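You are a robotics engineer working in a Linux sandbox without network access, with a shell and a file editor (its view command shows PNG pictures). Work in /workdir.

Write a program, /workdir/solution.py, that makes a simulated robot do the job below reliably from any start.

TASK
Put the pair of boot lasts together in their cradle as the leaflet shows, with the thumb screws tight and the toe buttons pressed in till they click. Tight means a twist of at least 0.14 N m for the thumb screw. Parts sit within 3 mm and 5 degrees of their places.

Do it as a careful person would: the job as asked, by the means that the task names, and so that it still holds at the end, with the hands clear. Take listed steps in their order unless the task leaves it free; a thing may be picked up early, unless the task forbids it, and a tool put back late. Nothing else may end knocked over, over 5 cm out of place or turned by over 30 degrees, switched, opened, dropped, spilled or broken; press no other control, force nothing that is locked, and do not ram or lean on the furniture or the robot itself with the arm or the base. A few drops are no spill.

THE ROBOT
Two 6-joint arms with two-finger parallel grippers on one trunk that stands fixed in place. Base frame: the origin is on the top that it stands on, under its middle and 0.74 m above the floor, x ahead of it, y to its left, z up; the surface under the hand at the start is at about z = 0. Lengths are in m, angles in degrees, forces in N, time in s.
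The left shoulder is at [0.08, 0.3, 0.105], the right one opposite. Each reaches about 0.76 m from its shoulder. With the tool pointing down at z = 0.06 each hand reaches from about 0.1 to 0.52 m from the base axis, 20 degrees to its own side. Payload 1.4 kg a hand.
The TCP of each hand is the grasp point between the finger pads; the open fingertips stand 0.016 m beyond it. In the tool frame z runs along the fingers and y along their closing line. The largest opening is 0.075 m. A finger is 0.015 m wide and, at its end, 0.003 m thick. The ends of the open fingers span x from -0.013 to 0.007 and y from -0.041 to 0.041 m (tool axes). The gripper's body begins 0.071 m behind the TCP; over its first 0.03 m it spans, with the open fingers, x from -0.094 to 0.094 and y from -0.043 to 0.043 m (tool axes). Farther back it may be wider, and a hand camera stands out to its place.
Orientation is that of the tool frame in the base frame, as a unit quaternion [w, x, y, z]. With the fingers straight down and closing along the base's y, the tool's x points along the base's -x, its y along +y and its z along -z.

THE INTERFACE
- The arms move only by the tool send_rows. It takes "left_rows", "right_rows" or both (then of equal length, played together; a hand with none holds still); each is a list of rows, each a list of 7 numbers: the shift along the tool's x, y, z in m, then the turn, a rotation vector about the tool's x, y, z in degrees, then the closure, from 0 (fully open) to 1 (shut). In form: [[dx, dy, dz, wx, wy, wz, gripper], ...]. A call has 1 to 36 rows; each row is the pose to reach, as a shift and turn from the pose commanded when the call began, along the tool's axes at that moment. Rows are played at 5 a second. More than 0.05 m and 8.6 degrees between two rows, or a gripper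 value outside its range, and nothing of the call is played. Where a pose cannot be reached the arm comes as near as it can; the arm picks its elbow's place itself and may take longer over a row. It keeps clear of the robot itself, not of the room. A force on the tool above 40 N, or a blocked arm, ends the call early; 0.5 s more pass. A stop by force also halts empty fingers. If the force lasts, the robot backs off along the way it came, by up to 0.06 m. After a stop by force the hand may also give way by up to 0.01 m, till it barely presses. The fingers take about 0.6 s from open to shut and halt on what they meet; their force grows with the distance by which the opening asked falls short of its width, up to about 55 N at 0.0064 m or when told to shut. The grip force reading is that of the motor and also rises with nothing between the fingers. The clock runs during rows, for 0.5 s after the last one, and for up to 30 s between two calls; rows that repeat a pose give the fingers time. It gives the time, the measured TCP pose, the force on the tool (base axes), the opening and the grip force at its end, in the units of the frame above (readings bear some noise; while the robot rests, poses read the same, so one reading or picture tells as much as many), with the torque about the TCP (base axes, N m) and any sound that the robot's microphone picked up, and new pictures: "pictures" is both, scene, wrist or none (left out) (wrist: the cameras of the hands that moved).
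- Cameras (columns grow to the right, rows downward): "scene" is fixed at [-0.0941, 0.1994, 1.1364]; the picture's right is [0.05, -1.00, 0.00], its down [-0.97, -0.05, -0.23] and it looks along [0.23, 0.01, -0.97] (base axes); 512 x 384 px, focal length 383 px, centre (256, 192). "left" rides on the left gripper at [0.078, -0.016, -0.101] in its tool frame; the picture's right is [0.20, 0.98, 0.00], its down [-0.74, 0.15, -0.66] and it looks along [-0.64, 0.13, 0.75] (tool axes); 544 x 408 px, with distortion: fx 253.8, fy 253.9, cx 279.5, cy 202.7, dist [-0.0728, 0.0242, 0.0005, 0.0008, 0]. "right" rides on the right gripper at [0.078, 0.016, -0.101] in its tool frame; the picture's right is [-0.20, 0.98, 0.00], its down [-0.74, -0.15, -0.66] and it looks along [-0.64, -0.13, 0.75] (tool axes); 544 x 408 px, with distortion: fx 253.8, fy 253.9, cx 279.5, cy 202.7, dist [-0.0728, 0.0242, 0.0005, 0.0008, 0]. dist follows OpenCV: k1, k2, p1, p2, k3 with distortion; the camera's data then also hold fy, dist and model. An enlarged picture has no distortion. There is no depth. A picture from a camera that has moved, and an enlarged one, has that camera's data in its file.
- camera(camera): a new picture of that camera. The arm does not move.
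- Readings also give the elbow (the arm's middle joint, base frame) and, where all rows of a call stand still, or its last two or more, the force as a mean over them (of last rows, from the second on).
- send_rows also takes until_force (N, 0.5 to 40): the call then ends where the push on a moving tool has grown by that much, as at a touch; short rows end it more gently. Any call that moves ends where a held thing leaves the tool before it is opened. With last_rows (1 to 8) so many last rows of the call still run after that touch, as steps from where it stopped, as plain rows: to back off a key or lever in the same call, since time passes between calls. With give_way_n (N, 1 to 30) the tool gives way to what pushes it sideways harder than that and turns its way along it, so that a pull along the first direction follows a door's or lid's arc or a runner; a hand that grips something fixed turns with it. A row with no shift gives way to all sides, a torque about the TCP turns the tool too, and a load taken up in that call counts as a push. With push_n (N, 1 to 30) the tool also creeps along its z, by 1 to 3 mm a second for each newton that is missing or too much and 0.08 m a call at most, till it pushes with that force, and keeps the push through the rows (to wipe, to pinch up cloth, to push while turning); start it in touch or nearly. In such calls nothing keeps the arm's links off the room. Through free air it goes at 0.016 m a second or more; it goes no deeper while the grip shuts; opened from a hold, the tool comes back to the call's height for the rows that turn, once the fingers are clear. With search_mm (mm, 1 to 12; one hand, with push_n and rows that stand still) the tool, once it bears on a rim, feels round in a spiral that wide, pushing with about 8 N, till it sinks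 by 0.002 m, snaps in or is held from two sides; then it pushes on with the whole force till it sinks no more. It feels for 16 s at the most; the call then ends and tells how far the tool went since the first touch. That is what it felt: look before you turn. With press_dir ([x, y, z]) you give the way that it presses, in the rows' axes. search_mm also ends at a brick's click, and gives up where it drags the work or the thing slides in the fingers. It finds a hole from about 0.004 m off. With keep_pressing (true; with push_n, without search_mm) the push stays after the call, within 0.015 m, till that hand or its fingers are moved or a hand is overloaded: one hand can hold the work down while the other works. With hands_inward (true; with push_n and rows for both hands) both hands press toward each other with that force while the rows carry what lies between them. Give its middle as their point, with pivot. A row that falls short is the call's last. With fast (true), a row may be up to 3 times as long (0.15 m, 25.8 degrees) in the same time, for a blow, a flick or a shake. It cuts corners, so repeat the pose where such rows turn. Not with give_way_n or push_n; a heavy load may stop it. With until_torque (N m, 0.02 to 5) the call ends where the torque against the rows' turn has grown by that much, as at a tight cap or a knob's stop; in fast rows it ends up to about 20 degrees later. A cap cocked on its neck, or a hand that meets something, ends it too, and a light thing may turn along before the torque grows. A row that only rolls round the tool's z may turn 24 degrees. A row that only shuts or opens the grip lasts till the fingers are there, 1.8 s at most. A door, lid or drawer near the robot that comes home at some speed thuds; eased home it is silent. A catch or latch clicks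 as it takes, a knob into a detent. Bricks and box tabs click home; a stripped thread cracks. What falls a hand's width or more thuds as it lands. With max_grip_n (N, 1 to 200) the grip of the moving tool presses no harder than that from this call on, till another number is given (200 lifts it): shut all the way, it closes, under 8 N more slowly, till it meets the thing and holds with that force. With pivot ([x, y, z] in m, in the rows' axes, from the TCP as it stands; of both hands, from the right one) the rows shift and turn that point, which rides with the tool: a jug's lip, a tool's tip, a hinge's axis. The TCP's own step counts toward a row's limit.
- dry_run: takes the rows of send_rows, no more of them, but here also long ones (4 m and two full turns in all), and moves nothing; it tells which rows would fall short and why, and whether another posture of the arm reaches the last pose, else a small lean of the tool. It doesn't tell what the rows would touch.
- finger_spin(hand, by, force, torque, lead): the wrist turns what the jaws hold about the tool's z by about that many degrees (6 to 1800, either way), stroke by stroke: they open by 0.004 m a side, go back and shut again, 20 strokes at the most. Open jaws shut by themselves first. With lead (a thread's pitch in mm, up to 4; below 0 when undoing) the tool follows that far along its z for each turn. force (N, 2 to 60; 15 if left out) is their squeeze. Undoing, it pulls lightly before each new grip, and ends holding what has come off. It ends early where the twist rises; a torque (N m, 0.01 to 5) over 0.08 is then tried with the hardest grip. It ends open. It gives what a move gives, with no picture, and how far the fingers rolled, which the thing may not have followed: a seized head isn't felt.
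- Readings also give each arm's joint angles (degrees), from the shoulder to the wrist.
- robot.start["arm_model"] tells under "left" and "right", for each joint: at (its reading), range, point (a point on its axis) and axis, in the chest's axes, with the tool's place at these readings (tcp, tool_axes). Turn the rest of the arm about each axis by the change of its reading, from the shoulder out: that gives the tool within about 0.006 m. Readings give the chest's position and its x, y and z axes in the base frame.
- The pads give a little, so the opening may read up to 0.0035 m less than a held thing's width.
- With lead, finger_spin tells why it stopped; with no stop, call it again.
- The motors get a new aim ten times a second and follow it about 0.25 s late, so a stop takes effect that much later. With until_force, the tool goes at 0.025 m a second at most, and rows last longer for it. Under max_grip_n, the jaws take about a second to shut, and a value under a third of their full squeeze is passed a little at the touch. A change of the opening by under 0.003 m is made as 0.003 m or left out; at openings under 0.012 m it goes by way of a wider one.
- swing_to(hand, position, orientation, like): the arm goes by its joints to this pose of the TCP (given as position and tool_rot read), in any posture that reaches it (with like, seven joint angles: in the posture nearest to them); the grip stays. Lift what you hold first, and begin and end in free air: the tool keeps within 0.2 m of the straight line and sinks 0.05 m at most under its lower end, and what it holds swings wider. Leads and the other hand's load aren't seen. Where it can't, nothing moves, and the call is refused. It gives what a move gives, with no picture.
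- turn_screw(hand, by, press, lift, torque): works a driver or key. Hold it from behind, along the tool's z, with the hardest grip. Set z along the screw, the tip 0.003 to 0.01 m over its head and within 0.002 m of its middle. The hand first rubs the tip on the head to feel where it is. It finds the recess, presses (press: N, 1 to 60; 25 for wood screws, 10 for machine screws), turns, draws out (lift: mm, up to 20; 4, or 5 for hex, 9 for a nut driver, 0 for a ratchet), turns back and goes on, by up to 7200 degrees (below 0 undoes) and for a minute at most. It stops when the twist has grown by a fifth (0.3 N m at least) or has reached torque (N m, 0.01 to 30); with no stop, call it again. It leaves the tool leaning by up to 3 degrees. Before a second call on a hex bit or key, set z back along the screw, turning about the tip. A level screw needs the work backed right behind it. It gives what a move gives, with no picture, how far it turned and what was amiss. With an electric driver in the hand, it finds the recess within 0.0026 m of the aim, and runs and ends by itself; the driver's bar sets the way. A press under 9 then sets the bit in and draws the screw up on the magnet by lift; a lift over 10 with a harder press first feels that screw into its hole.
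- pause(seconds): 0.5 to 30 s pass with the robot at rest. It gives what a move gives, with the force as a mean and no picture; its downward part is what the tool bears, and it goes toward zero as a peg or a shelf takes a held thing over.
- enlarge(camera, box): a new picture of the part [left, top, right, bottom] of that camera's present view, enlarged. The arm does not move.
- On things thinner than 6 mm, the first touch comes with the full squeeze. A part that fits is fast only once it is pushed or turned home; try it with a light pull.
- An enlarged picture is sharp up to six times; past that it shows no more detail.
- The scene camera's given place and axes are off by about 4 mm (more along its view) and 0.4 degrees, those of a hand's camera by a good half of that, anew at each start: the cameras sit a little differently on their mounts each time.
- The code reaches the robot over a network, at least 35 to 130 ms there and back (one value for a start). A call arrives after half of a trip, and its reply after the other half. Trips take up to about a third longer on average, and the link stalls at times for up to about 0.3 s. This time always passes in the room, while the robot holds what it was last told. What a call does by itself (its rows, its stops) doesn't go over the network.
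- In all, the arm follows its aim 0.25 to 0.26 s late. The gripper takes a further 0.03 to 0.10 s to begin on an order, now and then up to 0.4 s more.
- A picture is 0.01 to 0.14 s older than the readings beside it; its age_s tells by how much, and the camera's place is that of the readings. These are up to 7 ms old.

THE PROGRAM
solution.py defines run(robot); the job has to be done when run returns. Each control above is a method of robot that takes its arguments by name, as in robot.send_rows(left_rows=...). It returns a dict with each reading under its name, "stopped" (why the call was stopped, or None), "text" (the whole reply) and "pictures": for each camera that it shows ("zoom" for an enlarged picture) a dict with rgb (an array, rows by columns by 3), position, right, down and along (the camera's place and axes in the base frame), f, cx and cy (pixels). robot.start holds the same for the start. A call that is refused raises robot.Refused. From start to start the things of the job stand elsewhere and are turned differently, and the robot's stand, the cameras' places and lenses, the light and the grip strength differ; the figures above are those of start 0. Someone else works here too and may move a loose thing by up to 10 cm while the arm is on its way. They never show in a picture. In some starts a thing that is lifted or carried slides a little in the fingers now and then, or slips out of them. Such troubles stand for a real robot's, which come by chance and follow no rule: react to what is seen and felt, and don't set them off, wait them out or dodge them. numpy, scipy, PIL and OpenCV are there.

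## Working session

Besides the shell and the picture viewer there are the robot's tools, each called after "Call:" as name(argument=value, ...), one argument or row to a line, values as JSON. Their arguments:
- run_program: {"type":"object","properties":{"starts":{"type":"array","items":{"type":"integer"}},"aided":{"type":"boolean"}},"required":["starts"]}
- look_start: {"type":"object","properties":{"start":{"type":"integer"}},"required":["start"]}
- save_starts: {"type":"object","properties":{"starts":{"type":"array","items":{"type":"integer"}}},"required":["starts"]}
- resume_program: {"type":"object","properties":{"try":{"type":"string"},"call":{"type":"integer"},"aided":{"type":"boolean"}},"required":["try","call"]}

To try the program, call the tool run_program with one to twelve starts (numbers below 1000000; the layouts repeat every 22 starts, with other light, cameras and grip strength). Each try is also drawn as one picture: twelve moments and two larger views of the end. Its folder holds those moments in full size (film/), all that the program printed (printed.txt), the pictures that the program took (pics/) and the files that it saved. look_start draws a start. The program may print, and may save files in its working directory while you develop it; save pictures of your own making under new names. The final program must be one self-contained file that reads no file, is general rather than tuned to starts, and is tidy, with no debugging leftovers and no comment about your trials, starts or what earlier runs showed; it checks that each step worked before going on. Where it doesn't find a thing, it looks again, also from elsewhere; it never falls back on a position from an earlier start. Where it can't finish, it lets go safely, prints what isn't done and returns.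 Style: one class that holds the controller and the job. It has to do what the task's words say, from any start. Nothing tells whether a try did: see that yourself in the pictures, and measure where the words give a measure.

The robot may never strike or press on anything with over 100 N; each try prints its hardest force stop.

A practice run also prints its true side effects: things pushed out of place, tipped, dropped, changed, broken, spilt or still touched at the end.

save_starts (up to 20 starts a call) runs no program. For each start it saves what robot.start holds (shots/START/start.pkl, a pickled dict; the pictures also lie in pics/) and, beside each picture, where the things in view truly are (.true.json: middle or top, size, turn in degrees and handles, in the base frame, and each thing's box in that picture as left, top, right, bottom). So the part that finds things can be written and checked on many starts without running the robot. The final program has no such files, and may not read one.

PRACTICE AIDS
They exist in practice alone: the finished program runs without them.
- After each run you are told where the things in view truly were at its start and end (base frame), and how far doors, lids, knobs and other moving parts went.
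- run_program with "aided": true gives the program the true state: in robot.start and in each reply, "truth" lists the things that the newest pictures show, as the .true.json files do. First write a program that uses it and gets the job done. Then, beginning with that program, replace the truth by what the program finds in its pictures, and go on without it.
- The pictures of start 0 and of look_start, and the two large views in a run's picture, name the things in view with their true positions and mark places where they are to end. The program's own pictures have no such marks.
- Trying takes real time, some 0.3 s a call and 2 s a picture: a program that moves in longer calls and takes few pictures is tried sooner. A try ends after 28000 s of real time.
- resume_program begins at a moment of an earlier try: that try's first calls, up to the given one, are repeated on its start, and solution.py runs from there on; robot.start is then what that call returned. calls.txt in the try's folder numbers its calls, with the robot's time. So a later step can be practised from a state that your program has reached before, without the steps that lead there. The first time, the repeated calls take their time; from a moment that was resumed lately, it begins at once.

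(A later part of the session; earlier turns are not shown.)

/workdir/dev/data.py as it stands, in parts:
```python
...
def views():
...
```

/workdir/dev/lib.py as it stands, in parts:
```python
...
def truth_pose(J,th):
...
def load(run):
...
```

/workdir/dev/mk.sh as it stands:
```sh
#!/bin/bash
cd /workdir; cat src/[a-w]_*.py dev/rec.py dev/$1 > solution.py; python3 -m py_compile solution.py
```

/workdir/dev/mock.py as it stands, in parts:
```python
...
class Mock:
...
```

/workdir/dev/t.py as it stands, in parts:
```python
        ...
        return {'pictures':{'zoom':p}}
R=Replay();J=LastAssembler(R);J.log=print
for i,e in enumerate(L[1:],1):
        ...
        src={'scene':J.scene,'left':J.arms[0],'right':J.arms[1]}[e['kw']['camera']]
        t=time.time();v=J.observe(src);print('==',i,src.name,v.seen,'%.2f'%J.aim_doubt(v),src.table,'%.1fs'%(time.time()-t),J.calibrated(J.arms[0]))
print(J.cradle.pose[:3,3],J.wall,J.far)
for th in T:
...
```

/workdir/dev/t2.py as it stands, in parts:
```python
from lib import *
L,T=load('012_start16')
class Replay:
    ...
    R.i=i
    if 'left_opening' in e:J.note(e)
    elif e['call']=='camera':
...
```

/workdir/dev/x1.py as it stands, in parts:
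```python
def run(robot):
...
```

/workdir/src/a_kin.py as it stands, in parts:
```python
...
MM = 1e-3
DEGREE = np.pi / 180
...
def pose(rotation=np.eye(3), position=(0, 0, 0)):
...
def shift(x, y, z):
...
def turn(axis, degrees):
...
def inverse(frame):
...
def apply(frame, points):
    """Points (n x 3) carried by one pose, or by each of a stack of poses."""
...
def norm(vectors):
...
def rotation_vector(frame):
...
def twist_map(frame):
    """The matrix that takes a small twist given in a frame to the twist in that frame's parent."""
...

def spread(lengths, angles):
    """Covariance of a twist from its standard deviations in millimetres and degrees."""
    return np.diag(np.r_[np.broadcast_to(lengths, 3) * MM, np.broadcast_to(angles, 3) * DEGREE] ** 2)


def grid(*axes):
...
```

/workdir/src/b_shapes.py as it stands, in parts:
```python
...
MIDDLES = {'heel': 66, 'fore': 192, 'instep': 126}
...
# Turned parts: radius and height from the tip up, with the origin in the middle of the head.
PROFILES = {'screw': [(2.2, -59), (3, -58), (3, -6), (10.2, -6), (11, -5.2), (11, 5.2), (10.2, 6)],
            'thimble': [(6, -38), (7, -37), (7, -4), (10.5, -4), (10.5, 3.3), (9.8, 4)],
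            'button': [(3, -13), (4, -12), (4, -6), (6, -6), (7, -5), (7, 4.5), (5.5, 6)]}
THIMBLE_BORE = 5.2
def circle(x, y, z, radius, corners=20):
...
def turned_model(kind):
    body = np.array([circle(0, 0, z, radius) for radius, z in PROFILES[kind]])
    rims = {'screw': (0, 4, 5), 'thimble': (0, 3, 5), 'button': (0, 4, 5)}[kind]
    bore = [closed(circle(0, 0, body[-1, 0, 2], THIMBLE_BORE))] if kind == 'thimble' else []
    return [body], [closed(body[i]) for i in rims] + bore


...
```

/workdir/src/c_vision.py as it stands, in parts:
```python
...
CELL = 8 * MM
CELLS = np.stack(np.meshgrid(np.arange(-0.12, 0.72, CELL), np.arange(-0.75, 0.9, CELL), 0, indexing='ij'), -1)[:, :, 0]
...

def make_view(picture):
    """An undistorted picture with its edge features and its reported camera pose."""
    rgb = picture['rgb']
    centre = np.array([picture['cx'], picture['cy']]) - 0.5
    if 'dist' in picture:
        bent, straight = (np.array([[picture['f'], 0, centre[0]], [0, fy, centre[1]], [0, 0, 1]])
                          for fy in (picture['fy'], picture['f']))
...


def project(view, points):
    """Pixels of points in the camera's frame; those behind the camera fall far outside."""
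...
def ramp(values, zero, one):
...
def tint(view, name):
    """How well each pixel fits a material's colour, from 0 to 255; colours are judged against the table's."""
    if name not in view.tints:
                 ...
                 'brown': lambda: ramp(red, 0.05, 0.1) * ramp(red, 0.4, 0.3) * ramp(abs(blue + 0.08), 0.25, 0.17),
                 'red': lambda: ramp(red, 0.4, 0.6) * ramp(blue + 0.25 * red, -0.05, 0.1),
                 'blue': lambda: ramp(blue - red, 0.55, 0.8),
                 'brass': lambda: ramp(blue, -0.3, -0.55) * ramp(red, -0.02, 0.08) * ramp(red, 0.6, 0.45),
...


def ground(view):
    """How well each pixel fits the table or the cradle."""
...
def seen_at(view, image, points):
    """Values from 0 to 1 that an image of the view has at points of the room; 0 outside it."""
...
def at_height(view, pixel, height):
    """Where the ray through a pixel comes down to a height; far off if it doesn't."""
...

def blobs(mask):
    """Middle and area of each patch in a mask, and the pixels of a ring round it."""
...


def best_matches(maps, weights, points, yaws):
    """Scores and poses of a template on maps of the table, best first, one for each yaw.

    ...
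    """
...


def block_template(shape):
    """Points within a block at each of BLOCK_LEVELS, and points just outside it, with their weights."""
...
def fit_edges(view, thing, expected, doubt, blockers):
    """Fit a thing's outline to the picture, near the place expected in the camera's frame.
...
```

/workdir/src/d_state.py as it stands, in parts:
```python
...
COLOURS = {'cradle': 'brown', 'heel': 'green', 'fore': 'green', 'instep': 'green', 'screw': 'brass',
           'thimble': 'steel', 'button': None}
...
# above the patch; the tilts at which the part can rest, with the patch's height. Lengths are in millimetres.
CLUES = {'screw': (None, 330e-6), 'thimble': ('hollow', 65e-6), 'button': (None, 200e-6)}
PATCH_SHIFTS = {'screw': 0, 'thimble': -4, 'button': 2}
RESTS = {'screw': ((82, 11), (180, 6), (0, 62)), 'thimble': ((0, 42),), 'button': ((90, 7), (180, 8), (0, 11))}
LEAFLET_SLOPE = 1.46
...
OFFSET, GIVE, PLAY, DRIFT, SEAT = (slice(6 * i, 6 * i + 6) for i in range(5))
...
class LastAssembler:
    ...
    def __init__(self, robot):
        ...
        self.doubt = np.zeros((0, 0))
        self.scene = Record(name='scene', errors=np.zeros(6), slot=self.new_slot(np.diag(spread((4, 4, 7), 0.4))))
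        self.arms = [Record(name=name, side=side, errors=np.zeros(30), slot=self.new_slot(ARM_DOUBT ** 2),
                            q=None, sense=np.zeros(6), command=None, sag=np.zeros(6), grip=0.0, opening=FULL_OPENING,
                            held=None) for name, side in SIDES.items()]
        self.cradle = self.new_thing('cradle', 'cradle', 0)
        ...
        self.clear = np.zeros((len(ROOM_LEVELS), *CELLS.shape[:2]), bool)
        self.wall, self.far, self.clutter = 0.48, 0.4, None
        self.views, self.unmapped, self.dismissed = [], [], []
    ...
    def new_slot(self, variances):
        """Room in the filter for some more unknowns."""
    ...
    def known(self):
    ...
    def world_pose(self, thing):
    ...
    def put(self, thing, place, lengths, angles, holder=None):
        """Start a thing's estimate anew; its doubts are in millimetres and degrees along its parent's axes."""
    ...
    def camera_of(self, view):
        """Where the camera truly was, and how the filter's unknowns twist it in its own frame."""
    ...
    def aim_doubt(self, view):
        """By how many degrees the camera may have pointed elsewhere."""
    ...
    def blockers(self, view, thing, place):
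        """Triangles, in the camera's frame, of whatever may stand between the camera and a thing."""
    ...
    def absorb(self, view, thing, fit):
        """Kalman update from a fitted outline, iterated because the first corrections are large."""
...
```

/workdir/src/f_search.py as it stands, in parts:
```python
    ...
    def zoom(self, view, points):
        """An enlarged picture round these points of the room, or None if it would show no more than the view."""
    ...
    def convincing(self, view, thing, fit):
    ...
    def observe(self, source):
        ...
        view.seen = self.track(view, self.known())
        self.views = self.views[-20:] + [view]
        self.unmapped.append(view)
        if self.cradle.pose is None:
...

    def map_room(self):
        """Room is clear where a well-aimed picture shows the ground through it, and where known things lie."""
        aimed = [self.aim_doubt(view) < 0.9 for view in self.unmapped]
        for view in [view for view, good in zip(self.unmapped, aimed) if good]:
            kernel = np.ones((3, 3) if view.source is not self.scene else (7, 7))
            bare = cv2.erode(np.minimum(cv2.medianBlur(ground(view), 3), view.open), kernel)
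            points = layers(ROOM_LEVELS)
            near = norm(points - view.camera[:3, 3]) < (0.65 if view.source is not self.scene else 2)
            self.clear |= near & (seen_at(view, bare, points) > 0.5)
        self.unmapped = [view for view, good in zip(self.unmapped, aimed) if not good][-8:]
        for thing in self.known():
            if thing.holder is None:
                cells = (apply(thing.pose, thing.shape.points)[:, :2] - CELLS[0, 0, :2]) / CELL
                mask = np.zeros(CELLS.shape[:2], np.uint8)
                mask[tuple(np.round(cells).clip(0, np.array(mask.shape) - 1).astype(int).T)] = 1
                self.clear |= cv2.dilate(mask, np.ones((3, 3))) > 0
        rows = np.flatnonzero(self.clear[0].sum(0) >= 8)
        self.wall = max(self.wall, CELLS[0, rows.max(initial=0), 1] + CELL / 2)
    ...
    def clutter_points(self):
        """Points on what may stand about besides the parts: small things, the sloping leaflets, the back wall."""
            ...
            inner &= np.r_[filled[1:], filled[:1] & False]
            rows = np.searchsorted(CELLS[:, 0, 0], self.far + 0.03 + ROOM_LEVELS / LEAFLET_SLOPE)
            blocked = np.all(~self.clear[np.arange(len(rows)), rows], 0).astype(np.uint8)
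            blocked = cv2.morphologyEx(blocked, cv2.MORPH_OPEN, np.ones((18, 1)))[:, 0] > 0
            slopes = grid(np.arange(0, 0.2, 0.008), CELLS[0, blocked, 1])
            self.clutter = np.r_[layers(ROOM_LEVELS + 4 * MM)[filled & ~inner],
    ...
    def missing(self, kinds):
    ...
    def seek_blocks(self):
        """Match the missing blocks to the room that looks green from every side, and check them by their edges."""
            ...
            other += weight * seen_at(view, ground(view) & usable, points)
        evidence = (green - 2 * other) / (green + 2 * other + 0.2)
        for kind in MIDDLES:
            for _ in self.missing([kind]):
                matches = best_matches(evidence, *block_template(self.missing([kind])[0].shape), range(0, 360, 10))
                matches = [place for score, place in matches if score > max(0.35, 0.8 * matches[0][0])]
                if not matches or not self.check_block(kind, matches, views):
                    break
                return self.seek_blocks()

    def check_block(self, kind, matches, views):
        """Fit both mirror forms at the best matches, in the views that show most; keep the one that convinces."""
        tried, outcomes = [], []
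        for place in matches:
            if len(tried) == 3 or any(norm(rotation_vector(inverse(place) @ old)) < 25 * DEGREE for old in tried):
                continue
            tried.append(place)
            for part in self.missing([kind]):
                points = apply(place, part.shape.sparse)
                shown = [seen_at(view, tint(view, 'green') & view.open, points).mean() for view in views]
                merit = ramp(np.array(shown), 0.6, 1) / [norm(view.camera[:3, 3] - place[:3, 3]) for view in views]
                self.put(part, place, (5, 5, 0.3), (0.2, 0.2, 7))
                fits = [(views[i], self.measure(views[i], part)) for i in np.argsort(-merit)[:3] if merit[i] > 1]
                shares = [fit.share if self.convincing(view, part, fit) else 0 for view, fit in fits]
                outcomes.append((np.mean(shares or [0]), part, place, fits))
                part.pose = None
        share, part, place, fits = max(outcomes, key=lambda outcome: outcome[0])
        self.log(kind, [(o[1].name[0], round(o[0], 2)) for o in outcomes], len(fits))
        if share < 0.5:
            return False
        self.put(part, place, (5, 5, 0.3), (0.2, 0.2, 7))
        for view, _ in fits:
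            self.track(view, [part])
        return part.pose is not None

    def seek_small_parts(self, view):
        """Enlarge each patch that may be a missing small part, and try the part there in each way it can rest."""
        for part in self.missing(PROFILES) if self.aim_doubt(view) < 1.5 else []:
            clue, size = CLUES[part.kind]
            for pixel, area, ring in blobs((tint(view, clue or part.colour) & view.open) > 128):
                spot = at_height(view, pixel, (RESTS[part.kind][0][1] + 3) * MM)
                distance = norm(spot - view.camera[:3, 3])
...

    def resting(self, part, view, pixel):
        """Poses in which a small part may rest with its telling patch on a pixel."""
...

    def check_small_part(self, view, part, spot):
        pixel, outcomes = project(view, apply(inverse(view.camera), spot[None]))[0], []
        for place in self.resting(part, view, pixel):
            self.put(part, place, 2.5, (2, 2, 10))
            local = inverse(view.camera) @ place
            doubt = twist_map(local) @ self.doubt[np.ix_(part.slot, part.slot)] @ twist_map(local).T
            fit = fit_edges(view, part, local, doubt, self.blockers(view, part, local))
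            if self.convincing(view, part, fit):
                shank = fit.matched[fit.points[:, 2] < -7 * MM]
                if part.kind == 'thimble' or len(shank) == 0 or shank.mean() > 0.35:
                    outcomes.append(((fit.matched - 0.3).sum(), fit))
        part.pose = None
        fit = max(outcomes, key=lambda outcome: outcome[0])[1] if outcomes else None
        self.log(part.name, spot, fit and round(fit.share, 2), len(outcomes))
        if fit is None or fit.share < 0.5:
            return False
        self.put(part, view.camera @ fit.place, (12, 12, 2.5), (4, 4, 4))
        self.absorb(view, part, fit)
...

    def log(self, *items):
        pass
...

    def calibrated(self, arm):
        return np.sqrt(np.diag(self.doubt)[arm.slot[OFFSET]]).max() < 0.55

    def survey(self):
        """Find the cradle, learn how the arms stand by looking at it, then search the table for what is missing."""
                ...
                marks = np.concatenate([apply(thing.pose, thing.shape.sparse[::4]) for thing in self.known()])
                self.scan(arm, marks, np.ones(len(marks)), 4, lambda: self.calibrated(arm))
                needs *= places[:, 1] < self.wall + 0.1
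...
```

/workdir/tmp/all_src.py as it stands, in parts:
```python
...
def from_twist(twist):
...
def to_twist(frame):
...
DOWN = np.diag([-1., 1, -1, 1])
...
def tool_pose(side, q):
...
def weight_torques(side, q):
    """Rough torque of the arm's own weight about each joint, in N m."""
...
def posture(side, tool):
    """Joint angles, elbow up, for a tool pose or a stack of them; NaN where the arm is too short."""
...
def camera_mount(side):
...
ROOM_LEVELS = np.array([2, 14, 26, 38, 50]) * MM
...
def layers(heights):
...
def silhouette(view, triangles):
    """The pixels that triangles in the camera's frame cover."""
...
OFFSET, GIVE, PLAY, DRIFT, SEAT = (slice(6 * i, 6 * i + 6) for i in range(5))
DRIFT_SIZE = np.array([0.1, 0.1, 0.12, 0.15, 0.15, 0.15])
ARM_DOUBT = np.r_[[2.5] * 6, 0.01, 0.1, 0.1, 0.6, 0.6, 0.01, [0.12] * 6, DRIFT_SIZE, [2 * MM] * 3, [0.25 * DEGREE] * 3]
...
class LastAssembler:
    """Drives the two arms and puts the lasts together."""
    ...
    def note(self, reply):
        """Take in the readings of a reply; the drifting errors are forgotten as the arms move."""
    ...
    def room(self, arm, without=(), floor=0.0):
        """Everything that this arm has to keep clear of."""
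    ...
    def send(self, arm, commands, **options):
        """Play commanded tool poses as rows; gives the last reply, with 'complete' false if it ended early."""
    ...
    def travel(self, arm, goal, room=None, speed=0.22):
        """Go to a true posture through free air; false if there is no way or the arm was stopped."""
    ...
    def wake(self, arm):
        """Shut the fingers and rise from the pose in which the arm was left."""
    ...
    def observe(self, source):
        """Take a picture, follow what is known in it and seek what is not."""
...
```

View /workdir/tmp/m.png

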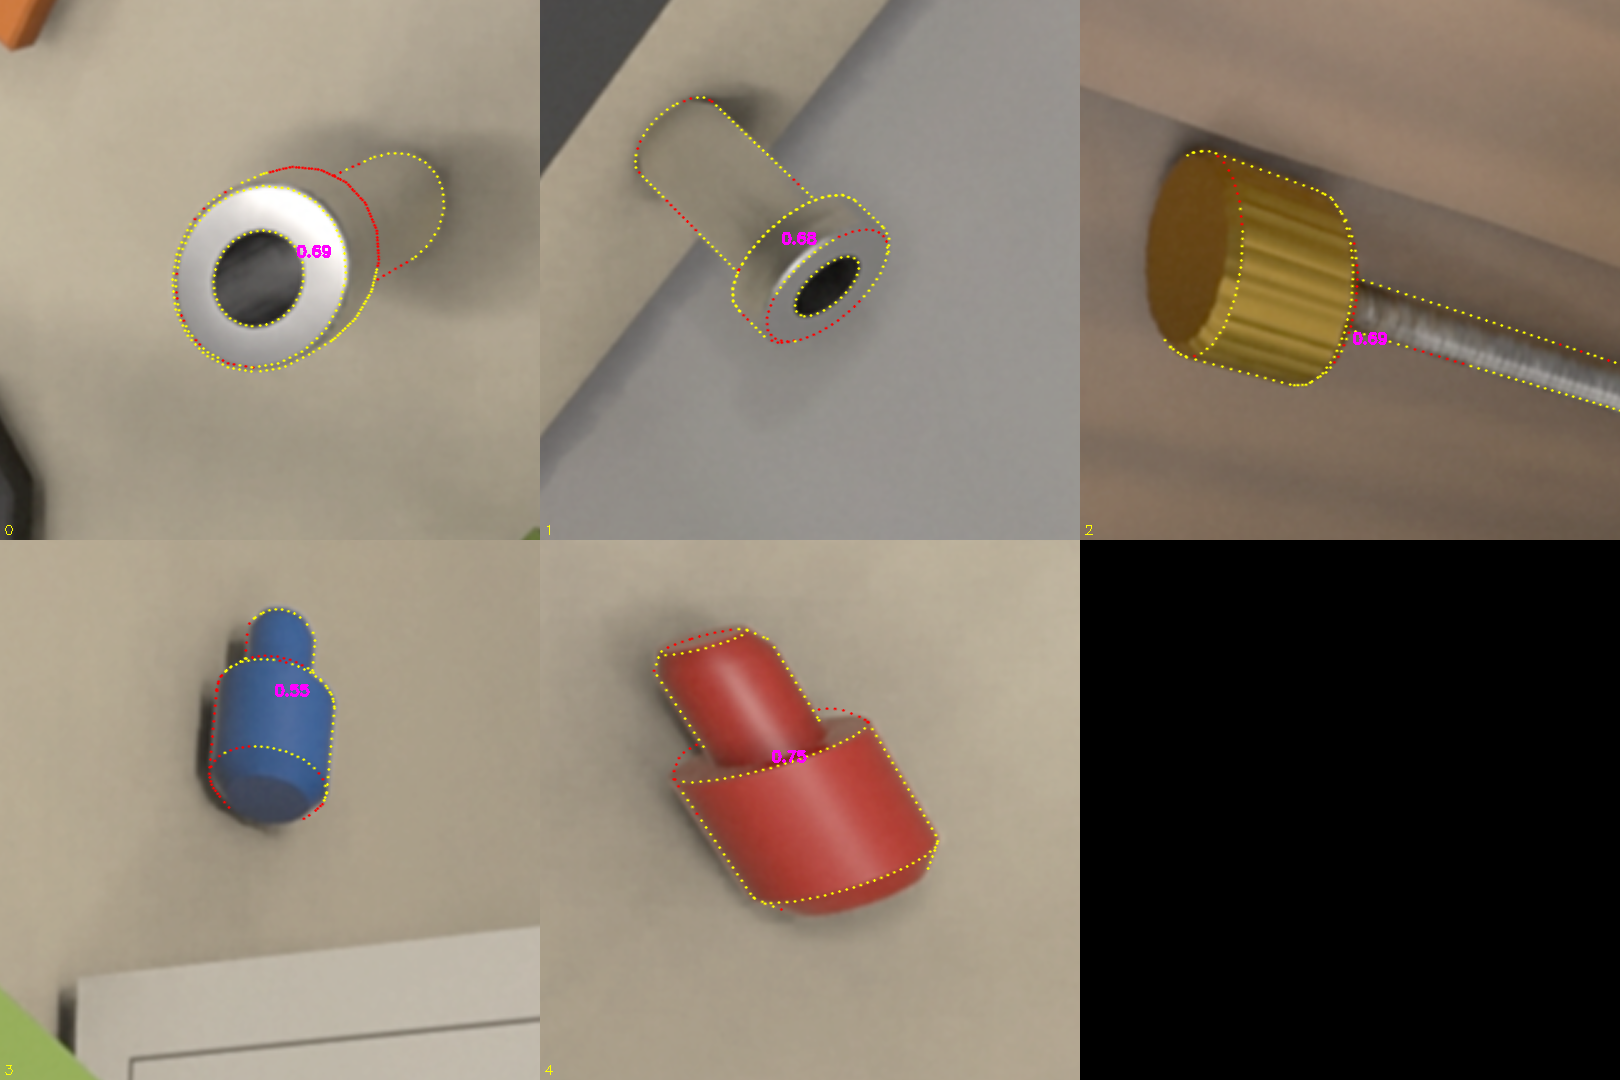

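```bash
cd /workdir; python3 - <<'E'
p='src/b_shapes.py';s=open(p).read()
s=s.replace("'button': [(3, -13), (4, -12), (4, -6), (6, -6), (7, -5), (7, 4.5), (5.5, 6)]}","'button': [(2.8, -13), (3.8, -12), (3.8, -6), (7, -6), (7, 4), (5, 6)]}")
s=s.replace("(2.2, -59), (3, -58), (3, -6), (10.2, -6), (11, -5.2), (11, 5.2), (10.2, 6)]","(2.2, -59), (2.9, -58), (2.9, -6), (10.2, -6), (11, -5.2), (11, 5), (10, 6)]")
s=s.replace("rims = {'screw': (0, 4, 5), 'thimble': (0, 3, 5), 'button': (0, 4, 5)}[kind]","rims = (0, 3, -1)")
open(p,'w').write(s)
p='src/c_vision.py';s=open(p).read()
a=s.index('def blobs(mask):');b=s.index('def best_matches')
s=s[:a]+s[b:]
s=s.replace("'red': lambda: ramp(red, 0.4, 0.6) * ramp(blue + 0.25 * red, -0.05, 0.1),","'red': lambda: ramp(red, 0.35, 0.5) * ramp(blue + 0.25 * red, -0.05, 0.1),")
s=s.replace("ramp(blue - red, 0.55, 0.8)","ramp(blue - red, 0.4, 0.6)")
open(p,'w').write(s)
p='src/d_state.py';s=open(p).read()
s=s.replace("held=None) for name","held=None, sightings=0) for name")
s=s.replace("errors=np.zeros(6), slot=self.new_slot(np.diag(spread((4, 4, 7), 0.4))))","errors=np.zeros(6), sightings=0,\n                            slot=self.new_slot(np.diag(spread((4, 4, 7), 0.4))))")
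s+='''
    def try_at(self, view, thing, place, lengths, angles):
        """Fit a thing's shape near a supposed place in the room, whatever is known of the thing itself."""
        camera, effect = self.camera_of(view)
        local, own = inverse(camera) @ place, twist_map(inverse(camera) @ pose(position=place[:3, 3]))
        doubt = effect @ self.doubt @ effect.T + own @ spread(lengths, angles) @ own.T
        return fit_edges(view, thing, local, doubt, self.blockers(view, thing, local))
'''
s=s.replace("CLUES = {'screw': (None, 330e-6), 'thimble': ('hollow', 65e-6), 'button': (None, 200e-6)}","CLUES = {'screw': (None, 330), 'thimble': ('hollow', 65), 'button': (None, 200)}")
open(p,'w').write(s)
p='src/f_search.py';s=open(p).read()
s=s.replace('''        self.views = self.views[-20:] + [view]
''','''        source.sightings += bool(view.seen)
        self.views = self.views[-20:] + [view]
''')
a=s.index('        evidence = (green - 2 * other)');b=s.index('    def resting(')
s=s[:a]+'''        evidence = (green - 2 * other) / (green + 2 * other + 0.2)
        for part in self.known():
            if part.kind in MIDDLES and part.holder is None:
                evidence[:, footprint(apply(part.pose, part.shape.points))] = -0.5
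        for kind, pair in ((kind, self.pair(kind)) for kind in MIDDLES if self.missing([kind])):
            matches = best_matches(evidence, *block_template(self.missing([kind])[0].shape), range(0, 360, 10))
            matches = [place for score, place in matches if score > max(0.45, 0.8 * matches[0][0])]
            if matches and self.check_block(pair, matches, views):
                return self.seek_blocks()

    def pair(self, kind):
        return [part for part in self.parts if part.kind == kind]

    def check_block(self, pair, matches, views):
        """Fit both mirror forms at the best matches, in the views that show most; keep the one that convinces."""
        tried, outcomes = [], []
        for place in matches:
            if len(tried) == 3 or any(norm(rotation_vector(inverse(place) @ old)) < 25 * DEGREE for old in tried):
                continue
            tried.append(place)
            points = apply(place, pair[0].shape.sparse)
            shown = np.array([seen_at(view, tint(view, 'green') & view.open, points).mean() for view in views])
            merit = ramp(shown, 0.6, 1) / [norm(view.camera[:3, 3] - place[:3, 3]) for view in views]
            best = [views[i] for i in np.argsort(-merit)[:3] if merit[i] > 1]
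            for part in pair if best else []:
                fits = [self.try_at(view, part, place, (5, 5, 0.3), (0.2, 0.2, 7)) for view in best]
                shares = [fit.share if self.convincing(view, part, fit) else 0 for view, fit in zip(best, fits)]
                if max(shares) > 0:
                    chosen = int(np.argmax(shares))
                    outcomes.append((np.mean(shares), part, best[chosen], fits[chosen]))
        outcomes.sort(key=lambda outcome: -outcome[0])
        self.log(pair[0].kind, [(o[1].name[0], round(float(o[0]), 2)) for o in outcomes])
        if not outcomes:
            return False
        share, part, view, fit = outcomes[0]
        if share < 0.55 or part.holder or part.seated or any(
                rival is not part and other > share - 0.12 for other, rival, *_ in outcomes):
            return False
        if part.pose is not None:
            part.pose = None
            return False
        self.put(part, level(view.camera @ fit.place, 0), (10, 10, 0.2), (0.1, 0.1, 5))
        self.absorb(view, part, fit)
        return True

    def seek_small_parts(self, view):
        """Enlarge each patch that may be a missing small part, and try the part there in each way it can rest."""
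        for colour in sorted({part.colour for part in self.missing(PROFILES) if self.aim_doubt(view) < 1.5}):
            wanted = [part for part in self.missing(PROFILES) if part.colour == colour]
            clue, size = CLUES[wanted[0].kind]
            _, _, stats, middles = cv2.connectedComponentsWithStats(np.uint8(tint(view, clue or colour) > 128))
            for pixel, area in zip(middles[1:], stats[1:, 4]):
                spot = at_height(view, pixel, (RESTS[wanted[0].kind][0][1] + 3) * MM)
                distance = norm(spot - view.camera[:3, 3])
                if not (0.3 < area * (distance / MM / view.focal) ** 2 / size < 3.3 and distance < 0.55
                        and self.promising(view, wanted[0], spot)):
                    continue
                close = self.zoom(view, spot + grid(*[[-1, 1]] * 2, [0]) * 1.1 * norm(wanted[0].shape.points).max())
                if not self.check_small_part(close or view, wanted[0], spot):
                    self.dismissed.append((colour, spot, distance))
                elif wanted.pop(0) and not wanted:
                    break

    def promising(self, view, part, spot):
        """Whether a patch is worth a closer look: its surroundings fit, and it is neither known nor dismissed."""
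        core, rim, around = (spot + circle(0, 0, 0, radius) * MM for radius in (2, 8, 16 + 5 * (part.kind == 'screw')))
        if seen_at(view, view.open, around).mean() < 0.85 or seen_at(view, ground(view), around).mean() < 0.25:
            return False
        if part.kind == 'thimble':
            dark, bright = (seen_at(view, view.rgb[..., 1], ring) for ring in (core, rim))
            if np.percentile(dark, 85) > 0.6 * np.percentile(bright, 15) or seen_at(
                    view, tint(view, 'green'), rim).mean() > 0.4:
                return False
        distance = norm(spot - view.camera[:3, 3])
        return not any(other.colour == part.colour and norm(self.world_pose(other)[:2, 3] - spot[:2]) < 0.02
                       for other in self.known()) and sum(
            1 if distance < 0.75 * far else 1.5 for colour, old, far in self.dismissed
            if colour == part.colour and norm(old - spot) < 0.015) < 3

'''+s[b:]
a=s.index('    def check_small_part');b=s.index('    def log(')
s=s[:a]+'''    def check_small_part(self, view, part, spot):
        pixel, fits = project(view, apply(inverse(view.camera), spot[None]))[0], []
        for place in self.resting(part, view, pixel):
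            fit = self.try_at(view, part, place, (1, 1, 2.5), (2, 2, 9))
            if self.convincing(view, part, fit):
                proof = fit.matched[fit.points[:, 2] > 3.5 * MM if part.kind == 'thimble' else fit.points[:, 2] < -7 * MM]
                if len(proof) == 0 or proof.mean() > (0.55 if part.kind == 'thimble' else 0.35):
                    fits.append(fit)
        fit = max(fits, key=lambda fit: (fit.matched - 0.3).sum(), default=None)
        self.log(part.name, spot, fit and round(fit.share, 2), len(fits))
        if fit is None or fit.share < 0.48:
            return False
        self.put(part, view.camera @ fit.place, (12, 12, 2.5), (4, 4, 4))
        self.absorb(view, part, fit)
        return True

'''+s[b:]
s=s.replace('''                cells = (apply(thing.pose, thing.shape.points)[:, :2] - CELLS[0, 0, :2]) / CELL
                mask = np.zeros(CELLS.shape[:2], np.uint8)
                mask[tuple(np.round(cells).clip(0, np.array(mask.shape) - 1).astype(int).T)] = 1
                self.clear |= cv2.dilate(mask, np.ones((3, 3))) > 0
''','''                self.clear |= footprint(apply(thing.pose, thing.shape.points))
''')
s=s.replace('''    def calibrated(self, arm):
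        return np.sqrt(np.diag(self.doubt)[arm.slot[OFFSET]]).max() < 0.55

''','')
s=s.replace("lambda: self.calibrated(arm))","lambda: arm.sightings >= 3)")
open(p,'w').write(s)
p='src/c_vision.py';s=open(p).read()
s=s.replace('''def make_view(picture):''','''def footprint(points):
    """The cells under these points and next to them."""
    mask = np.zeros(CELLS.shape[:2], np.uint8)
    cells = np.round((points[:, :2] - CELLS[0, 0, :2]) / CELL).clip(0, np.array(mask.shape) - 1)
    mask[tuple(cells.astype(int).T)] = 1
    return cv2.dilate(mask, np.ones((3, 3))) > 0


def make_view(picture):''')
open(p,'w').write(s)
p='src/a_kin.py';s=open(p).read()
s=s.replace('''def spread(lengths''','''def level(frame, height):
    """The upright pose at that height with the same place and heading."""
    return shift(*frame[:2, 3], height) @ turn(Z, np.degrees(np.arctan2(frame[1, 0], frame[0, 0])))


def spread(lengths''')
open(p,'w').write(s)
E
cat >> dev/lib.py <<'E'
def report(J,T):
    out=['cradle %s sd %s wall %.3f'%(np.round(J.cradle.pose[:3,3]*1000),np.sqrt(np.diag(J.doubt)[J.cradle.slot[:2]]).round(4)*1000,J.wall)]
    for th in T:
        t,P=truth_pose(J,th)
        if t:out.append(t.name[0]+t.kind[0]+(' MISSING' if t.pose is None else ' %s %.1f'%(np.round((J.world_pose(t)[:3,3]-P[:3,3])*1000).astype(int),rotation_vector(inverse(P)@J.world_pose(t))[2]/DEGREE)))
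    for p in J.parts[6:]:
        if p.pose is None:out.append(p.name+' MISSING');continue
        W=J.world_pose(p);z=np.array(PROFILES[p.kind])[:,1];c=apply(W,np.array([[0,0,(z.min()+z.max())/2*MM]]))[0]
        th=min([t for t in T if p.kind in t['name']] or T,key=lambda t:norm(t['centre']-c))
        out.append('%s%s %s tilt %d/%d'%(p.name[0],p.kind[0],np.round((c-th['centre'])*1000).astype(int),np.arccos(W[2,2].clip(-1,1))/DEGREE,th.get('tilt',0)))
    return '; '.join(out)
def mapimg(J,sc=4):
    h=np.logical_and.accumulate(~J.clear).sum(0);im=cv2.applyColorMap((h*50).astype(np.uint8),cv2.COLORMAP_JET)
    c=J.clutter_points();c=c[(c[:,2]>.06)&(c[:,0]<J.far+.25)]
    if len(c):im[footprint(c)]=200
    im=cv2.resize(im,None,fx=sc,fy=sc,interpolation=0)
    for t in J.known():
        for u in ((apply(J.world_pose(t),t.shape.points)[:,:2]-CELLS[0,0,:2])/CELL*sc+sc/2).astype(int).tolist():cv2.circle(im,u[::-1],0,(60,90,140) if t.kind=='cradle' else (0,255,0) if t.kind in MIDDLES else (255,255,255),-1)
    return np.ascontiguousarray(im[::-1,::-1])
E
python3 - <<'E'
p='/workdir/dev/t.py';s=open(p).read()
s=s[:s.index('print(J.cradle.pose')]+'''print(report(J,T));cv2.imwrite('/workdir/tmp/m.png',mapimg(J,6))
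'''
s=s.replace("print('==',i,src.name,v.seen,'%.2f'%J.aim_doubt(v),src.table,'%.1fs'%(time.time()-t),J.calibrated(J.arms[0]))","print('|%d %.1fs'%(i,time.time()-t),end=' ')").replace("J.log=print","J.log=lambda *a:print(*a,end='; ')")
open(p,'w').write(s)
E
export OMP_NUM_THREADS=1 OPENBLAS_NUM_THREADS=1; rm -f tmp/m.png; cd dev; python3 t.py 2>&1 | tail -c 3500
```

```text
|5 0.1s |7 0.0s heel [('l', 0.88), ('r', 0.51)]; heel []; fore [('l', 0.8)]; heel []; fore []; instep []; right button [0.517 0.615 0.01 ] None 0; |9 2.1s heel [('r', 0.81), ('l', 0.62)]; fore []; instep []; right button [0.518 0.616 0.01 ] None 0; |11 1.3s fore []; instep []; left button [0.281 0.008 0.01 ] None 0; left thimble [0.334 0.01  0.045] None 0; |13 1.1s fore []; instep []; |15 0.7s fore []; instep [('l', 0.81), ('r', 0.55)]; fore []; instep []; left screw [ 0.372 -0.135  0.014] None 0; left screw [ 0.477 -0.122  0.014] None 0; left thimble [ 0.449 -0.117  0.045] None 0; |17 2.3s fore []; instep []; left screw [ 0.372 -0.136  0.014] None 0; left screw [ 0.477 -0.122  0.014] None 0; left thimble [ 0.449 -0.118  0.045] None 0; |19 1.6s fore []; instep []; left thimble [-0.074 -0.242  0.045] None 0; left thimble [ 0.281 -0.315  0.045] None 0; |21 0.7s fore []; instep []; left thimble [-0.074 -0.242  0.045] None 0; left thimble [ 0.281 -0.314  0.045] None 0; |23 0.8s fore []; instep []; left screw [ 0.465 -0.128  0.014] None 0; left button [0.283 0.01  0.01 ] 0.59 3; left thimble [0.335 0.012 0.045] None 0; left thimble [ 0.46  -0.11   0.045] None 0; |25 1.7s fore []; instep []; |27 0.8s fore []; instep []; left thimble [0.33  0.013 0.045] None 0; |29 0.8s fore []; instep []; |32 0.8s fore []; instep []; left screw [0.374 0.342 0.014] 0.59 5; |35 1.2s fore []; instep []; |38 0.8s fore []; instep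 []; |41 0.8s fore []; instep []; |45 0.7s fore []; instep []; |47 0.8s fore []; instep []; |49 0.9s fore []; instep []; left thimble [0.297 0.033 0.045] None 0; |51 1.0s cradle [325. 381.   0.] sd [0.9 2. ] wall 0.790; lf [-10   1   0] 0.3; lh [-9  0  0] -0.3; li [-10   1   0] -0.3; rf MISSING; rh [-9  1  0] 0.0; ri MISSING; ls [-9  1 -3] tilt 81/81; right screw MISSING; left thimble MISSING; right thimble MISSING; lb [-12  -3 -10] tilt 91/90; right button MISSING
```

View /workdir/tmp/m.png

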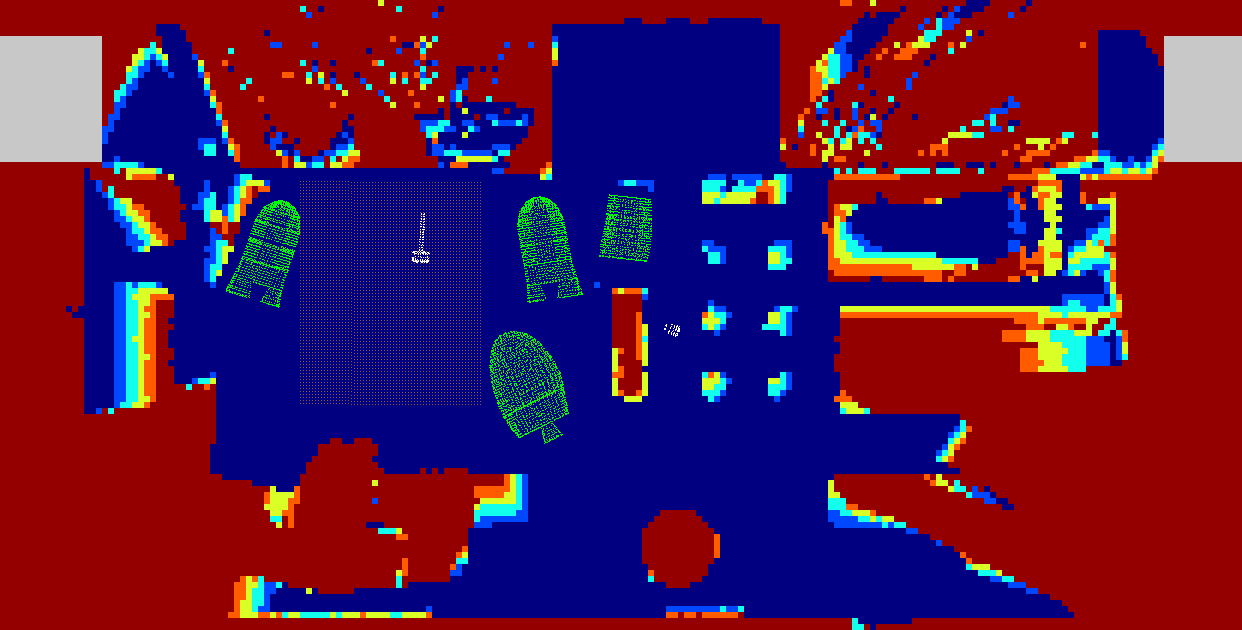

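```bash
cd /workdir; cat > dev/t3.py <<'E'
from lib import *
from scipy.optimize import least_squares
L,T=load('012_start16')
class Replay:
    def __init__(s): s.start=L[0];s.i=0
    def camera(s,camera): return L[s.i]
R=Replay();J=LastAssembler(R);J.seek_small_parts=lambda v:0
obs=[];ab=J.absorb
def absorb(view,thing,fit):
    obs.append((view,thing,fit));ab(view,thing,fit)
J.absorb=absorb
for i,e in enumerate(L[1:43],1):
    R.i=i
    if 'left_opening' in e:J.note(e)
    elif e['call']=='camera':
        src={'scene':J.scene,'left':J.arms[0],'right':J.arms[1]}[e['kw']['camera']];v=J.observe(src)
a=J.arms[0];print(a.errors[:24].reshape(4,6),a.errors[24:]*1000,J.scene.errors*1000)
obs=[o for o in obs if o[0].source is a];things=[t for t in J.known()];views=[]
for o in obs:
    if not any(o[0] is v for v in views):views.append(o[0])
print(len(obs),len(views))
def solve(extra,sig):
    ne=len(sig);nt=len(things);nv=len(views)
    def res(x):
        e=x[:30];xe=x[30:30+ne];xt=x[30+ne:30+ne+3*nt].reshape(-1,3);xd=x[30+ne+3*nt:].reshape(-1,6)
        r=[e/ARM_DOUBT,xe/sig,(xd/DRIFT_SIZE).ravel()]
        for v,t,f in obs:
            k=[v is w for w in views].index(True);j=[t is w for w in things].index(True)
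            q=v.q+e[OFFSET]+e[GIVE]*weight_torques(1,v.q)+e[PLAY]*v.sense+xd[k]
            C=extra(q,xe)@camera_mount(1)@from_twist(e[SEAT])
            P=level(t.pose,0)@shift(xt[j,0],xt[j,1],0)@turn(Z,xt[j,2])
            own=twist_map(f.place);I=np.linalg.inv(np.eye(6)+f.information@own@spread(.12,.08)@own.T)@f.information
            r.append(np.linalg.cholesky((I+I.T)/2+1e-6*np.eye(6)).T@to_twist(inverse(C)@P@inverse(f.place)))
        return np.concatenate(r)
    x0=np.r_[a.errors,np.zeros(ne+3*nt+6*nv)];s=least_squares(res,x0,x_scale='jac',max_nfev=8);x=s.x
    print('cost',round(2*s.cost),'extra',x[30:30+ne],'cradle',(things[0].pose[:2,3]+x[30+ne:32+ne])*1000,'off',x[:6],'give',x[6:12],'drift',x[30+ne+3*nt:].reshape(-1,6).std(0))
solve(lambda q,x:tool_pose(1,q),np.ones(0))
solve(lambda q,x:shift(0,0,x[0]*MM)@tool_pose(1,q),np.ones(1)*8)
solve(lambda q,x:tool_pose(1,q+x*(q-[0,20,80,70,90,0])/100),np.ones(6)*2)
solve(lambda q,x:shift(.06,.3,0)@turn(X,x[0])@turn(Y,x[1])@shift(-.06,-.3,x[2]*MM)@tool_pose(1,q),np.array([1,1,8.]))
E
export OMP_NUM_THREADS=1 OPENBLAS_NUM_THREADS=1; cd dev; python3 t3.py 2>&1 | tail -c 3500
```

```text
[[-0.296  0.31  -0.181  2.12  -1.24  -4.95 ]
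 [ 0.     0.021  0.021  0.448  0.271 -0.   ]
 [-0.098 -0.044  0.037  0.011 -0.163 -0.07 ]
 [ 0.     0.001  0.    -0.003 -0.    -0.   ]] [-2.678  0.516  1.206 -6.068  1.515  4.172] [-0.086  0.383  0.275 -4.388 -1.848  4.54 ]
28 11
cost 83 extra [] cradle [326.336 379.894] off [-0.     0.53  -0.011  2.04  -1.172 -4.948] give [ 0.    -0.015 -0.005  0.381  0.427  0.   ] drift [0.041 0.031 0.034 0.082 0.115 0.05 ]
cost 83 extra [-1.449] cradle [326.278 379.847] off [-0.     0.581 -0.296  2.322 -1.17  -4.938] give [ 0.    -0.019 -0.012  0.39   0.379 -0.   ] drift [0.04  0.029 0.033 0.081 0.114 0.05 ]
cost 81 extra [ 0.221  0.002  0.16   0.179 -0.436  0.06 ] cradle [326.033 379.842] off [-0.     0.417  0.036  2.037 -1.172 -4.943] give [-0.    -0.005 -0.014  0.462  0.036 -0.   ] drift [0.028 0.03  0.032 0.075 0.126 0.045]
cost 66 extra [-0.117 -0.615 -1.964] cradle [324.304 380.263] off [ 0.     0.717 -0.155  2.369 -1.211 -5.02 ] give [ 0.     0.006 -0.004  0.384  0.716  0.   ] drift [0.034 0.023 0.022 0.074 0.046 0.048]
```

```bash
cd /workdir/dev; cat > t4.py <<'E'
from lib import *
for n in (0,4,8,10,11,12,16):
    s=pickle.load(open(f'/workdir/shots/{n}/start.pkl','rb'))
    if n==0:print([k for k in s.keys()])
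    q=np.delete(s['left_joint angles'],2);Tt=tool_pose(1,q)
    print(n,[s[k] for k in s if 'chest' in k],(Tt[:3,3]-s['left_position'])*1000,s['arm_model']['left']['joints'][0] if 'joints' in s['arm_model']['left'] else '')
E
python3 t4.py | cut -c1-600
```

```text
['stopped', 'text', 'time', 'left_position', 'left_tool_rot', 'left_wrist_force', 'left_wrist_torque', 'left_opening', 'left_grip_force', 'left_joint angles', 'left_elbow', 'right_position', 'right_tool_rot', 'right_wrist_force', 'right_wrist_torque', 'right_opening', 'right_grip_force', 'right_joint angles', 'right_elbow', 'chest position', 'chest axes', 'pictures', 'arm_model']
0 [[-0.0, -0.0001, 0.1049], [[1.0, 0.0, 0.0], [0.0, 1.0, 0.0], [0.0, 0.0, 1.0]]] [-0.345 -0.109 -0.136] 
4 [[-0.0001, -0.0, 0.1051], [[1.0, 0.0, 0.0], [0.0, 1.0, 0.0], [0.0, 0.0, 1.0]]] [-0.148  0.084  0.223] 
8 [[0.0001, -0.0, 0.105], [[1.0, 0.0, 0.0], [0.0, 1.0, 0.0], [0.0, 0.0, 1.0]]] [ 0.03  -0.236 -0.213] 
10 [[-0.0001, -0.0001, 0.105], [[1.0, 0.0, 0.0], [0.0, 1.0, 0.0], [0.0, 0.0, 1.0]]] [-0.16  -0.203  0.281] 
11 [[0.0001, 0.0002, 0.1049], [[1.0, 0.0, 0.0], [0.0, 1.0, 0.0], [0.0, 0.0, 1.0]]] [ 0.153 -0.236  0.139] 
12 [[0.0001, -0.0001, 0.105], [[1.0, 0.0, 0.0], [0.0, 1.0, 0.0], [0.0, 0.0, 1.0]]] [ 0.003 -0.235  0.078] 
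16 [[0.0, 0.0001, 0.1049], [[1.0, 0.0, 0.0], [0.0, 1.0, 0.0], [0.0, 0.0, 1.0]]] [-0.014  0.005  0.294] 
```

```bash
cd /workdir; python3 - <<'E'
p='src/f_search.py';s=open(p).read()
a=s.index('    def map_room(self):');b=s.index('        self.unmapped = [view for view, good in zip')
s=s[:a]+'''    def map_room(self):
        """Room is clear where a well-aimed picture shows the ground through it, and where known things lie."""
        aimed = [self.cradle.pose is not None and self.aim_doubt(view) < 0.9 for view in self.unmapped]
        for view in [view for view, good in zip(self.unmapped, aimed) if good]:
            fixed = view.source is self.scene
            plate = silhouette(view, apply(inverse(view.camera) @ self.cradle.pose, self.cradle.shape.triangles))
            bare = cv2.medianBlur(np.maximum(tint(view, 'table'), ground(view) & cv2.dilate(plate, np.ones((7, 7)))), 3)
            bare = cv2.erode(bare & view.open, np.ones((7, 7) if fixed else (3, 3)))
            points = layers(ROOM_LEVELS)
            self.clear |= (seen_at(view, bare, points) > 0.5) & (fixed | (norm(points - view.camera[:3, 3]) < 0.65))
            slope = np.linspace(0.03, 0.09, 7)[:, None, None] * [1, 0, LEAFLET_SLOPE] + CELLS[0] * [0, 1, 0]
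            self.no_leaflet |= seen_at(view, bare, slope + [self.far + 0.015, 0, 0]).mean(0) > 0.55
'''+s[b:]
s=s.replace('''            rows = np.searchsorted(CELLS[:, 0, 0], self.far + 0.03 + ROOM_LEVELS / LEAFLET_SLOPE)
            blocked = np.all(~self.clear[np.arange(len(rows)), rows], 0).astype(np.uint8)
            blocked = cv2.morphologyEx(blocked, cv2.MORPH_OPEN, np.ones((18, 1)))[:, 0] > 0
''','''            blocked = cv2.morphologyEx(np.uint8(~self.no_leaflet), cv2.MORPH_OPEN, np.ones((19, 1)))[:, 0] > 0
''')
open(p,'w').write(s)
p='src/d_state.py';s=open(p).read()
s=s.replace('''        self.wall, self.far, self.clutter''','''        self.no_leaflet = np.zeros(CELLS.shape[1], bool)
        self.wall, self.far, self.clutter''')
s=s.replace("spread((4, 4, 7), 0.4)","spread(8, 0.4)")
open(p,'w').write(s)
E
cat > dev/x2.py <<'E'
def go(R):
    J=LastAssembler(R);t0=time.time();ev=[];J.log=lambda *a:ev.append((len(R.log),a))
    for a in J.arms:J.wake(a)
    R.tag='survey';J.survey()
    print('survey',round(time.time()-t0),'s',sum(e['call']=='camera' for e in R.log),'views',sum(e['call']=='enlarge' for e in R.log),'zooms; missing',[p.name for p in J.missing(COLOURS)])
    J.log=J.robot=None;pickle.dump(ev,open('ev.pkl','wb'));J.robot=R;J.log=lambda *a:0
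    a=J.arms[0];c=J.cradle.pose[:3,3]
    if abs(c[1]-.28)>.02:return
    T=shift(c[0]-.03,c[1],.115)@turn(Y,-15)@DOWN;q=posture(1,T)
    if not J.travel(a,q,J.room(a)):print('no way');return
    q0=posture(1,a.command);down=posture(1,shift(0,0,-.004)@a.command)-q0;back=np.where(np.abs(down)>.1,-np.sign(down),1)*np.array([.7,.7,.7,1.2,1.2,1.2])
    def mv(Q,tag):
        R.tag=tag;J.send(a,tool_pose(1,np.array(Q)));J.observe(a)
    rg=np.random.default_rng(1);sz=np.array([.15,.15,.15,.25,.25,.25])
    for k in range(5):mv([q0+back]*3+[q0+back/2,q0,q0],'same')
    for k in range(8):q=q0+rg.normal(size=6)*sz;mv([q+back]*3+[q+back/2,q,q],'sameoff')
    for k in range(8):q=q0+rg.normal(size=6)*sz;mv([q,q],'direct')
    for k in range(6):q=q0+rg.normal(size=6)*sz;mv([q+f*np.array([.5,.5,.5,1,1,1]) for f in (1,1,-.7,-.7,.45,.45,-.25,-.25,0,0)],'dither')
E
cat > dev/tm.py <<'E'
from mock import *
exec(open('rec.py').read());exec(open(sys.argv[1]).read())
os.chdir('/workdir/tmp');M=Mock(int(sys.argv[2]));t=time.time();run(M);print('rows',M.rows,time.time()-t)
E
export OMP_NUM_THREADS=1 OPENBLAS_NUM_THREADS=1; cd dev; rm -f ../tmp/m.png; python3 t.py 2>&1 | tail -c 400; timeout 500 python3 tm.py x2.py 11 2>&1 | tail -5; ./mk.sh x2.py
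```

```text
s fore []; instep []; |49 0.5s fore []; instep []; left thimble [0.297 0.034 0.045] None 0; |51 0.6s cradle [325. 381.   0.] sd [0.9 1.9] wall 0.790; lf [-10   1   0] 0.4; lh [-9  0  0] -0.3; li [-10   1   0] -0.1; rf MISSING; rh [-9  2  0] 0.1; ri MISSING; ls [-9  1 -3] tilt 81/81; right screw MISSING; left thimble MISSING; right thimble MISSING; lb [-10  -4  -9] tilt 92/90; right button MISSING
Traceback (most recent call last):
  File "/workdir/dev/tm.py", line 3, in <module>
    os.chdir('/workdir/tmp');M=Mock(int(sys.argv[2]));t=time.time();run(M);print('rows',M.rows,time.time()-t)
                                                                    ^^^
NameError: name 'run' is not defined
```

```bash
cd /workdir/dev; export OMP_NUM_THREADS=1 OPENBLAS_NUM_THREADS=1; cat > tm.py <<'E'
from mock import *
exec(open('rec.py').read());exec(open(sys.argv[1]).read())
os.chdir('/workdir/tmp');M=Mock(int(sys.argv[2]));t=time.time();run(M);print('rows',M.rows,time.time()-t)
E
head -c 300 rec.py; grep -n "def run" *.py
```

```text
import pickle, time
np.set_printoptions(precision=3,suppress=True,linewidth=170)
class Rec:
    "logs all calls"
    def __init__(s,robot):
        s.r=robot;s.start=robot.start;s.Refused=robot.Refused;s.log=[];s.tag='';s.truth={};s.add('start',{},robot.start)
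    def add(s,n,kw,r):
        for the1.py:1:def run(robot):
e2.py:1:def run(robot):
e3.py:1:def run(robot):
e4.py:1:def run(robot):
e5.py:1:def run(robot):
e6.py:1:def run(robot):
x1.py:1:def run(robot):
```

```bash
cd /workdir/dev; export OMP_NUM_THREADS=1 OPENBLAS_NUM_THREADS=1; head -3 x1.py >> rec.py; sed -n 4p x1.py >> rec.py; tail -5 rec.py;  timeout 500 python3 tm.py x2.py 11 2>&1 | tail -5; ./mk.sh x2.py
```

```text
    def save(s): pickle.dump((s.log,list(s.truth.values())),open('log.pkl','wb'))
def run(robot):
    R=Rec(robot)
    try: go(R)
    finally: R.save()
survey 33 s 79 views 0 zooms; missing ['left fore', 'right fore', 'left heel', 'right heel', 'left instep', 'right instep', 'left screw', 'right screw', 'left thimble', 'right thimble', 'left button', 'right button']
rows 1316 35.132471323013306
```

Call:
run_program(
  starts=[11],
  aided=true,
)

```text
start 11: the program ran to its end; ended at 246 s after 137 calls; force stops 0; side effects: none; picture: runs/013_start11/film.png
truly, at the start (base frame, m): left forepart middle [0.252, 0.08, 0.031], turned -177.0 degrees; left heel part middle [0.417, 0.086, 0.049], turned -177.0 degrees; left instep block middle [0.467, -0.043, 0.024], turned -173.0 degrees; steel thimble middle [0.341, 0.235, 0.026], turned -139.0 degrees; right forepart middle [0.067, 0.556, 0.031], turned -45.0 degrees; right heel part middle [0.307, 0.453, 0.049], turned -178.0 degrees; right instep block middle [0.413, 0.558, 0.024], turned -173.0 degrees; steel thimble middle [0.184, 0.479, 0.021], turned 153.0 degrees; thumb screw middle [0.074, 0.135, 0.007], turned 164.0 degrees; red toe button middle [0.374, 0.15, 0.007], turned -43.0 degrees; thumb screw middle [0.442, 0.639, 0.008], turned -19.0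 degrees; blue toe button middle [0.306, 0.36, 0.012], turned 113.0 degrees; brass size insert middle [0.385, -0.235, 0.008], turned -90.0 degrees; thumb nut middle [0.468, -0.218, 0.027], turned 90.0 degrees; black tread block middle [0.301, -0.235, 0.01], turned -97.0 degrees; guide pin middle [0.468, -0.158, 0.027], turned 90.0 degrees
truly, at the end (base frame, m): left forepart middle [0.252, 0.08, 0.031], turned -177.0 degrees; left heel part middle [0.417, 0.086, 0.049], turned -177.0 degrees; left instep block middle [0.467, -0.043, 0.024], turned -173.0 degrees; steel thimble middle [0.341, 0.235, 0.026], turned -139.0 degrees; right forepart middle [0.067, 0.556, 0.031], turned -45.0 degrees; right heel part middle [0.307, 0.453, 0.049], turned -178.0 degrees; right instep block middle [0.413, 0.558, 0.024], turned -173.0 degrees; steel thimble middle [0.184, 0.479, 0.021], turned 153.0 degrees; thumb screw middle [0.074, 0.135, 0.007], turned 164.0 degrees; red toe button middle [0.374, 0.15, 0.007], turned -43.0 degrees; thumb screw middle [0.442, 0.639, 0.008], turned -19.0 degrees; blue toe button middle [0.306, 0.36, 0.012], turned 113.0 degrees; leaflet middle [0.597, 0.28, 0.133], turned -90.0 degrees; thumb nut middle [0.468, -0.218, 0.027], turned 90.0 degrees; brass size insert middle [0.385, -0.235, 0.008], turned -90.0 degrees; orange tread block middle [0.3, -0.15, 0.01], turned -43.0 degrees
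survey 244 s 32 views 12 zooms; missing []
```

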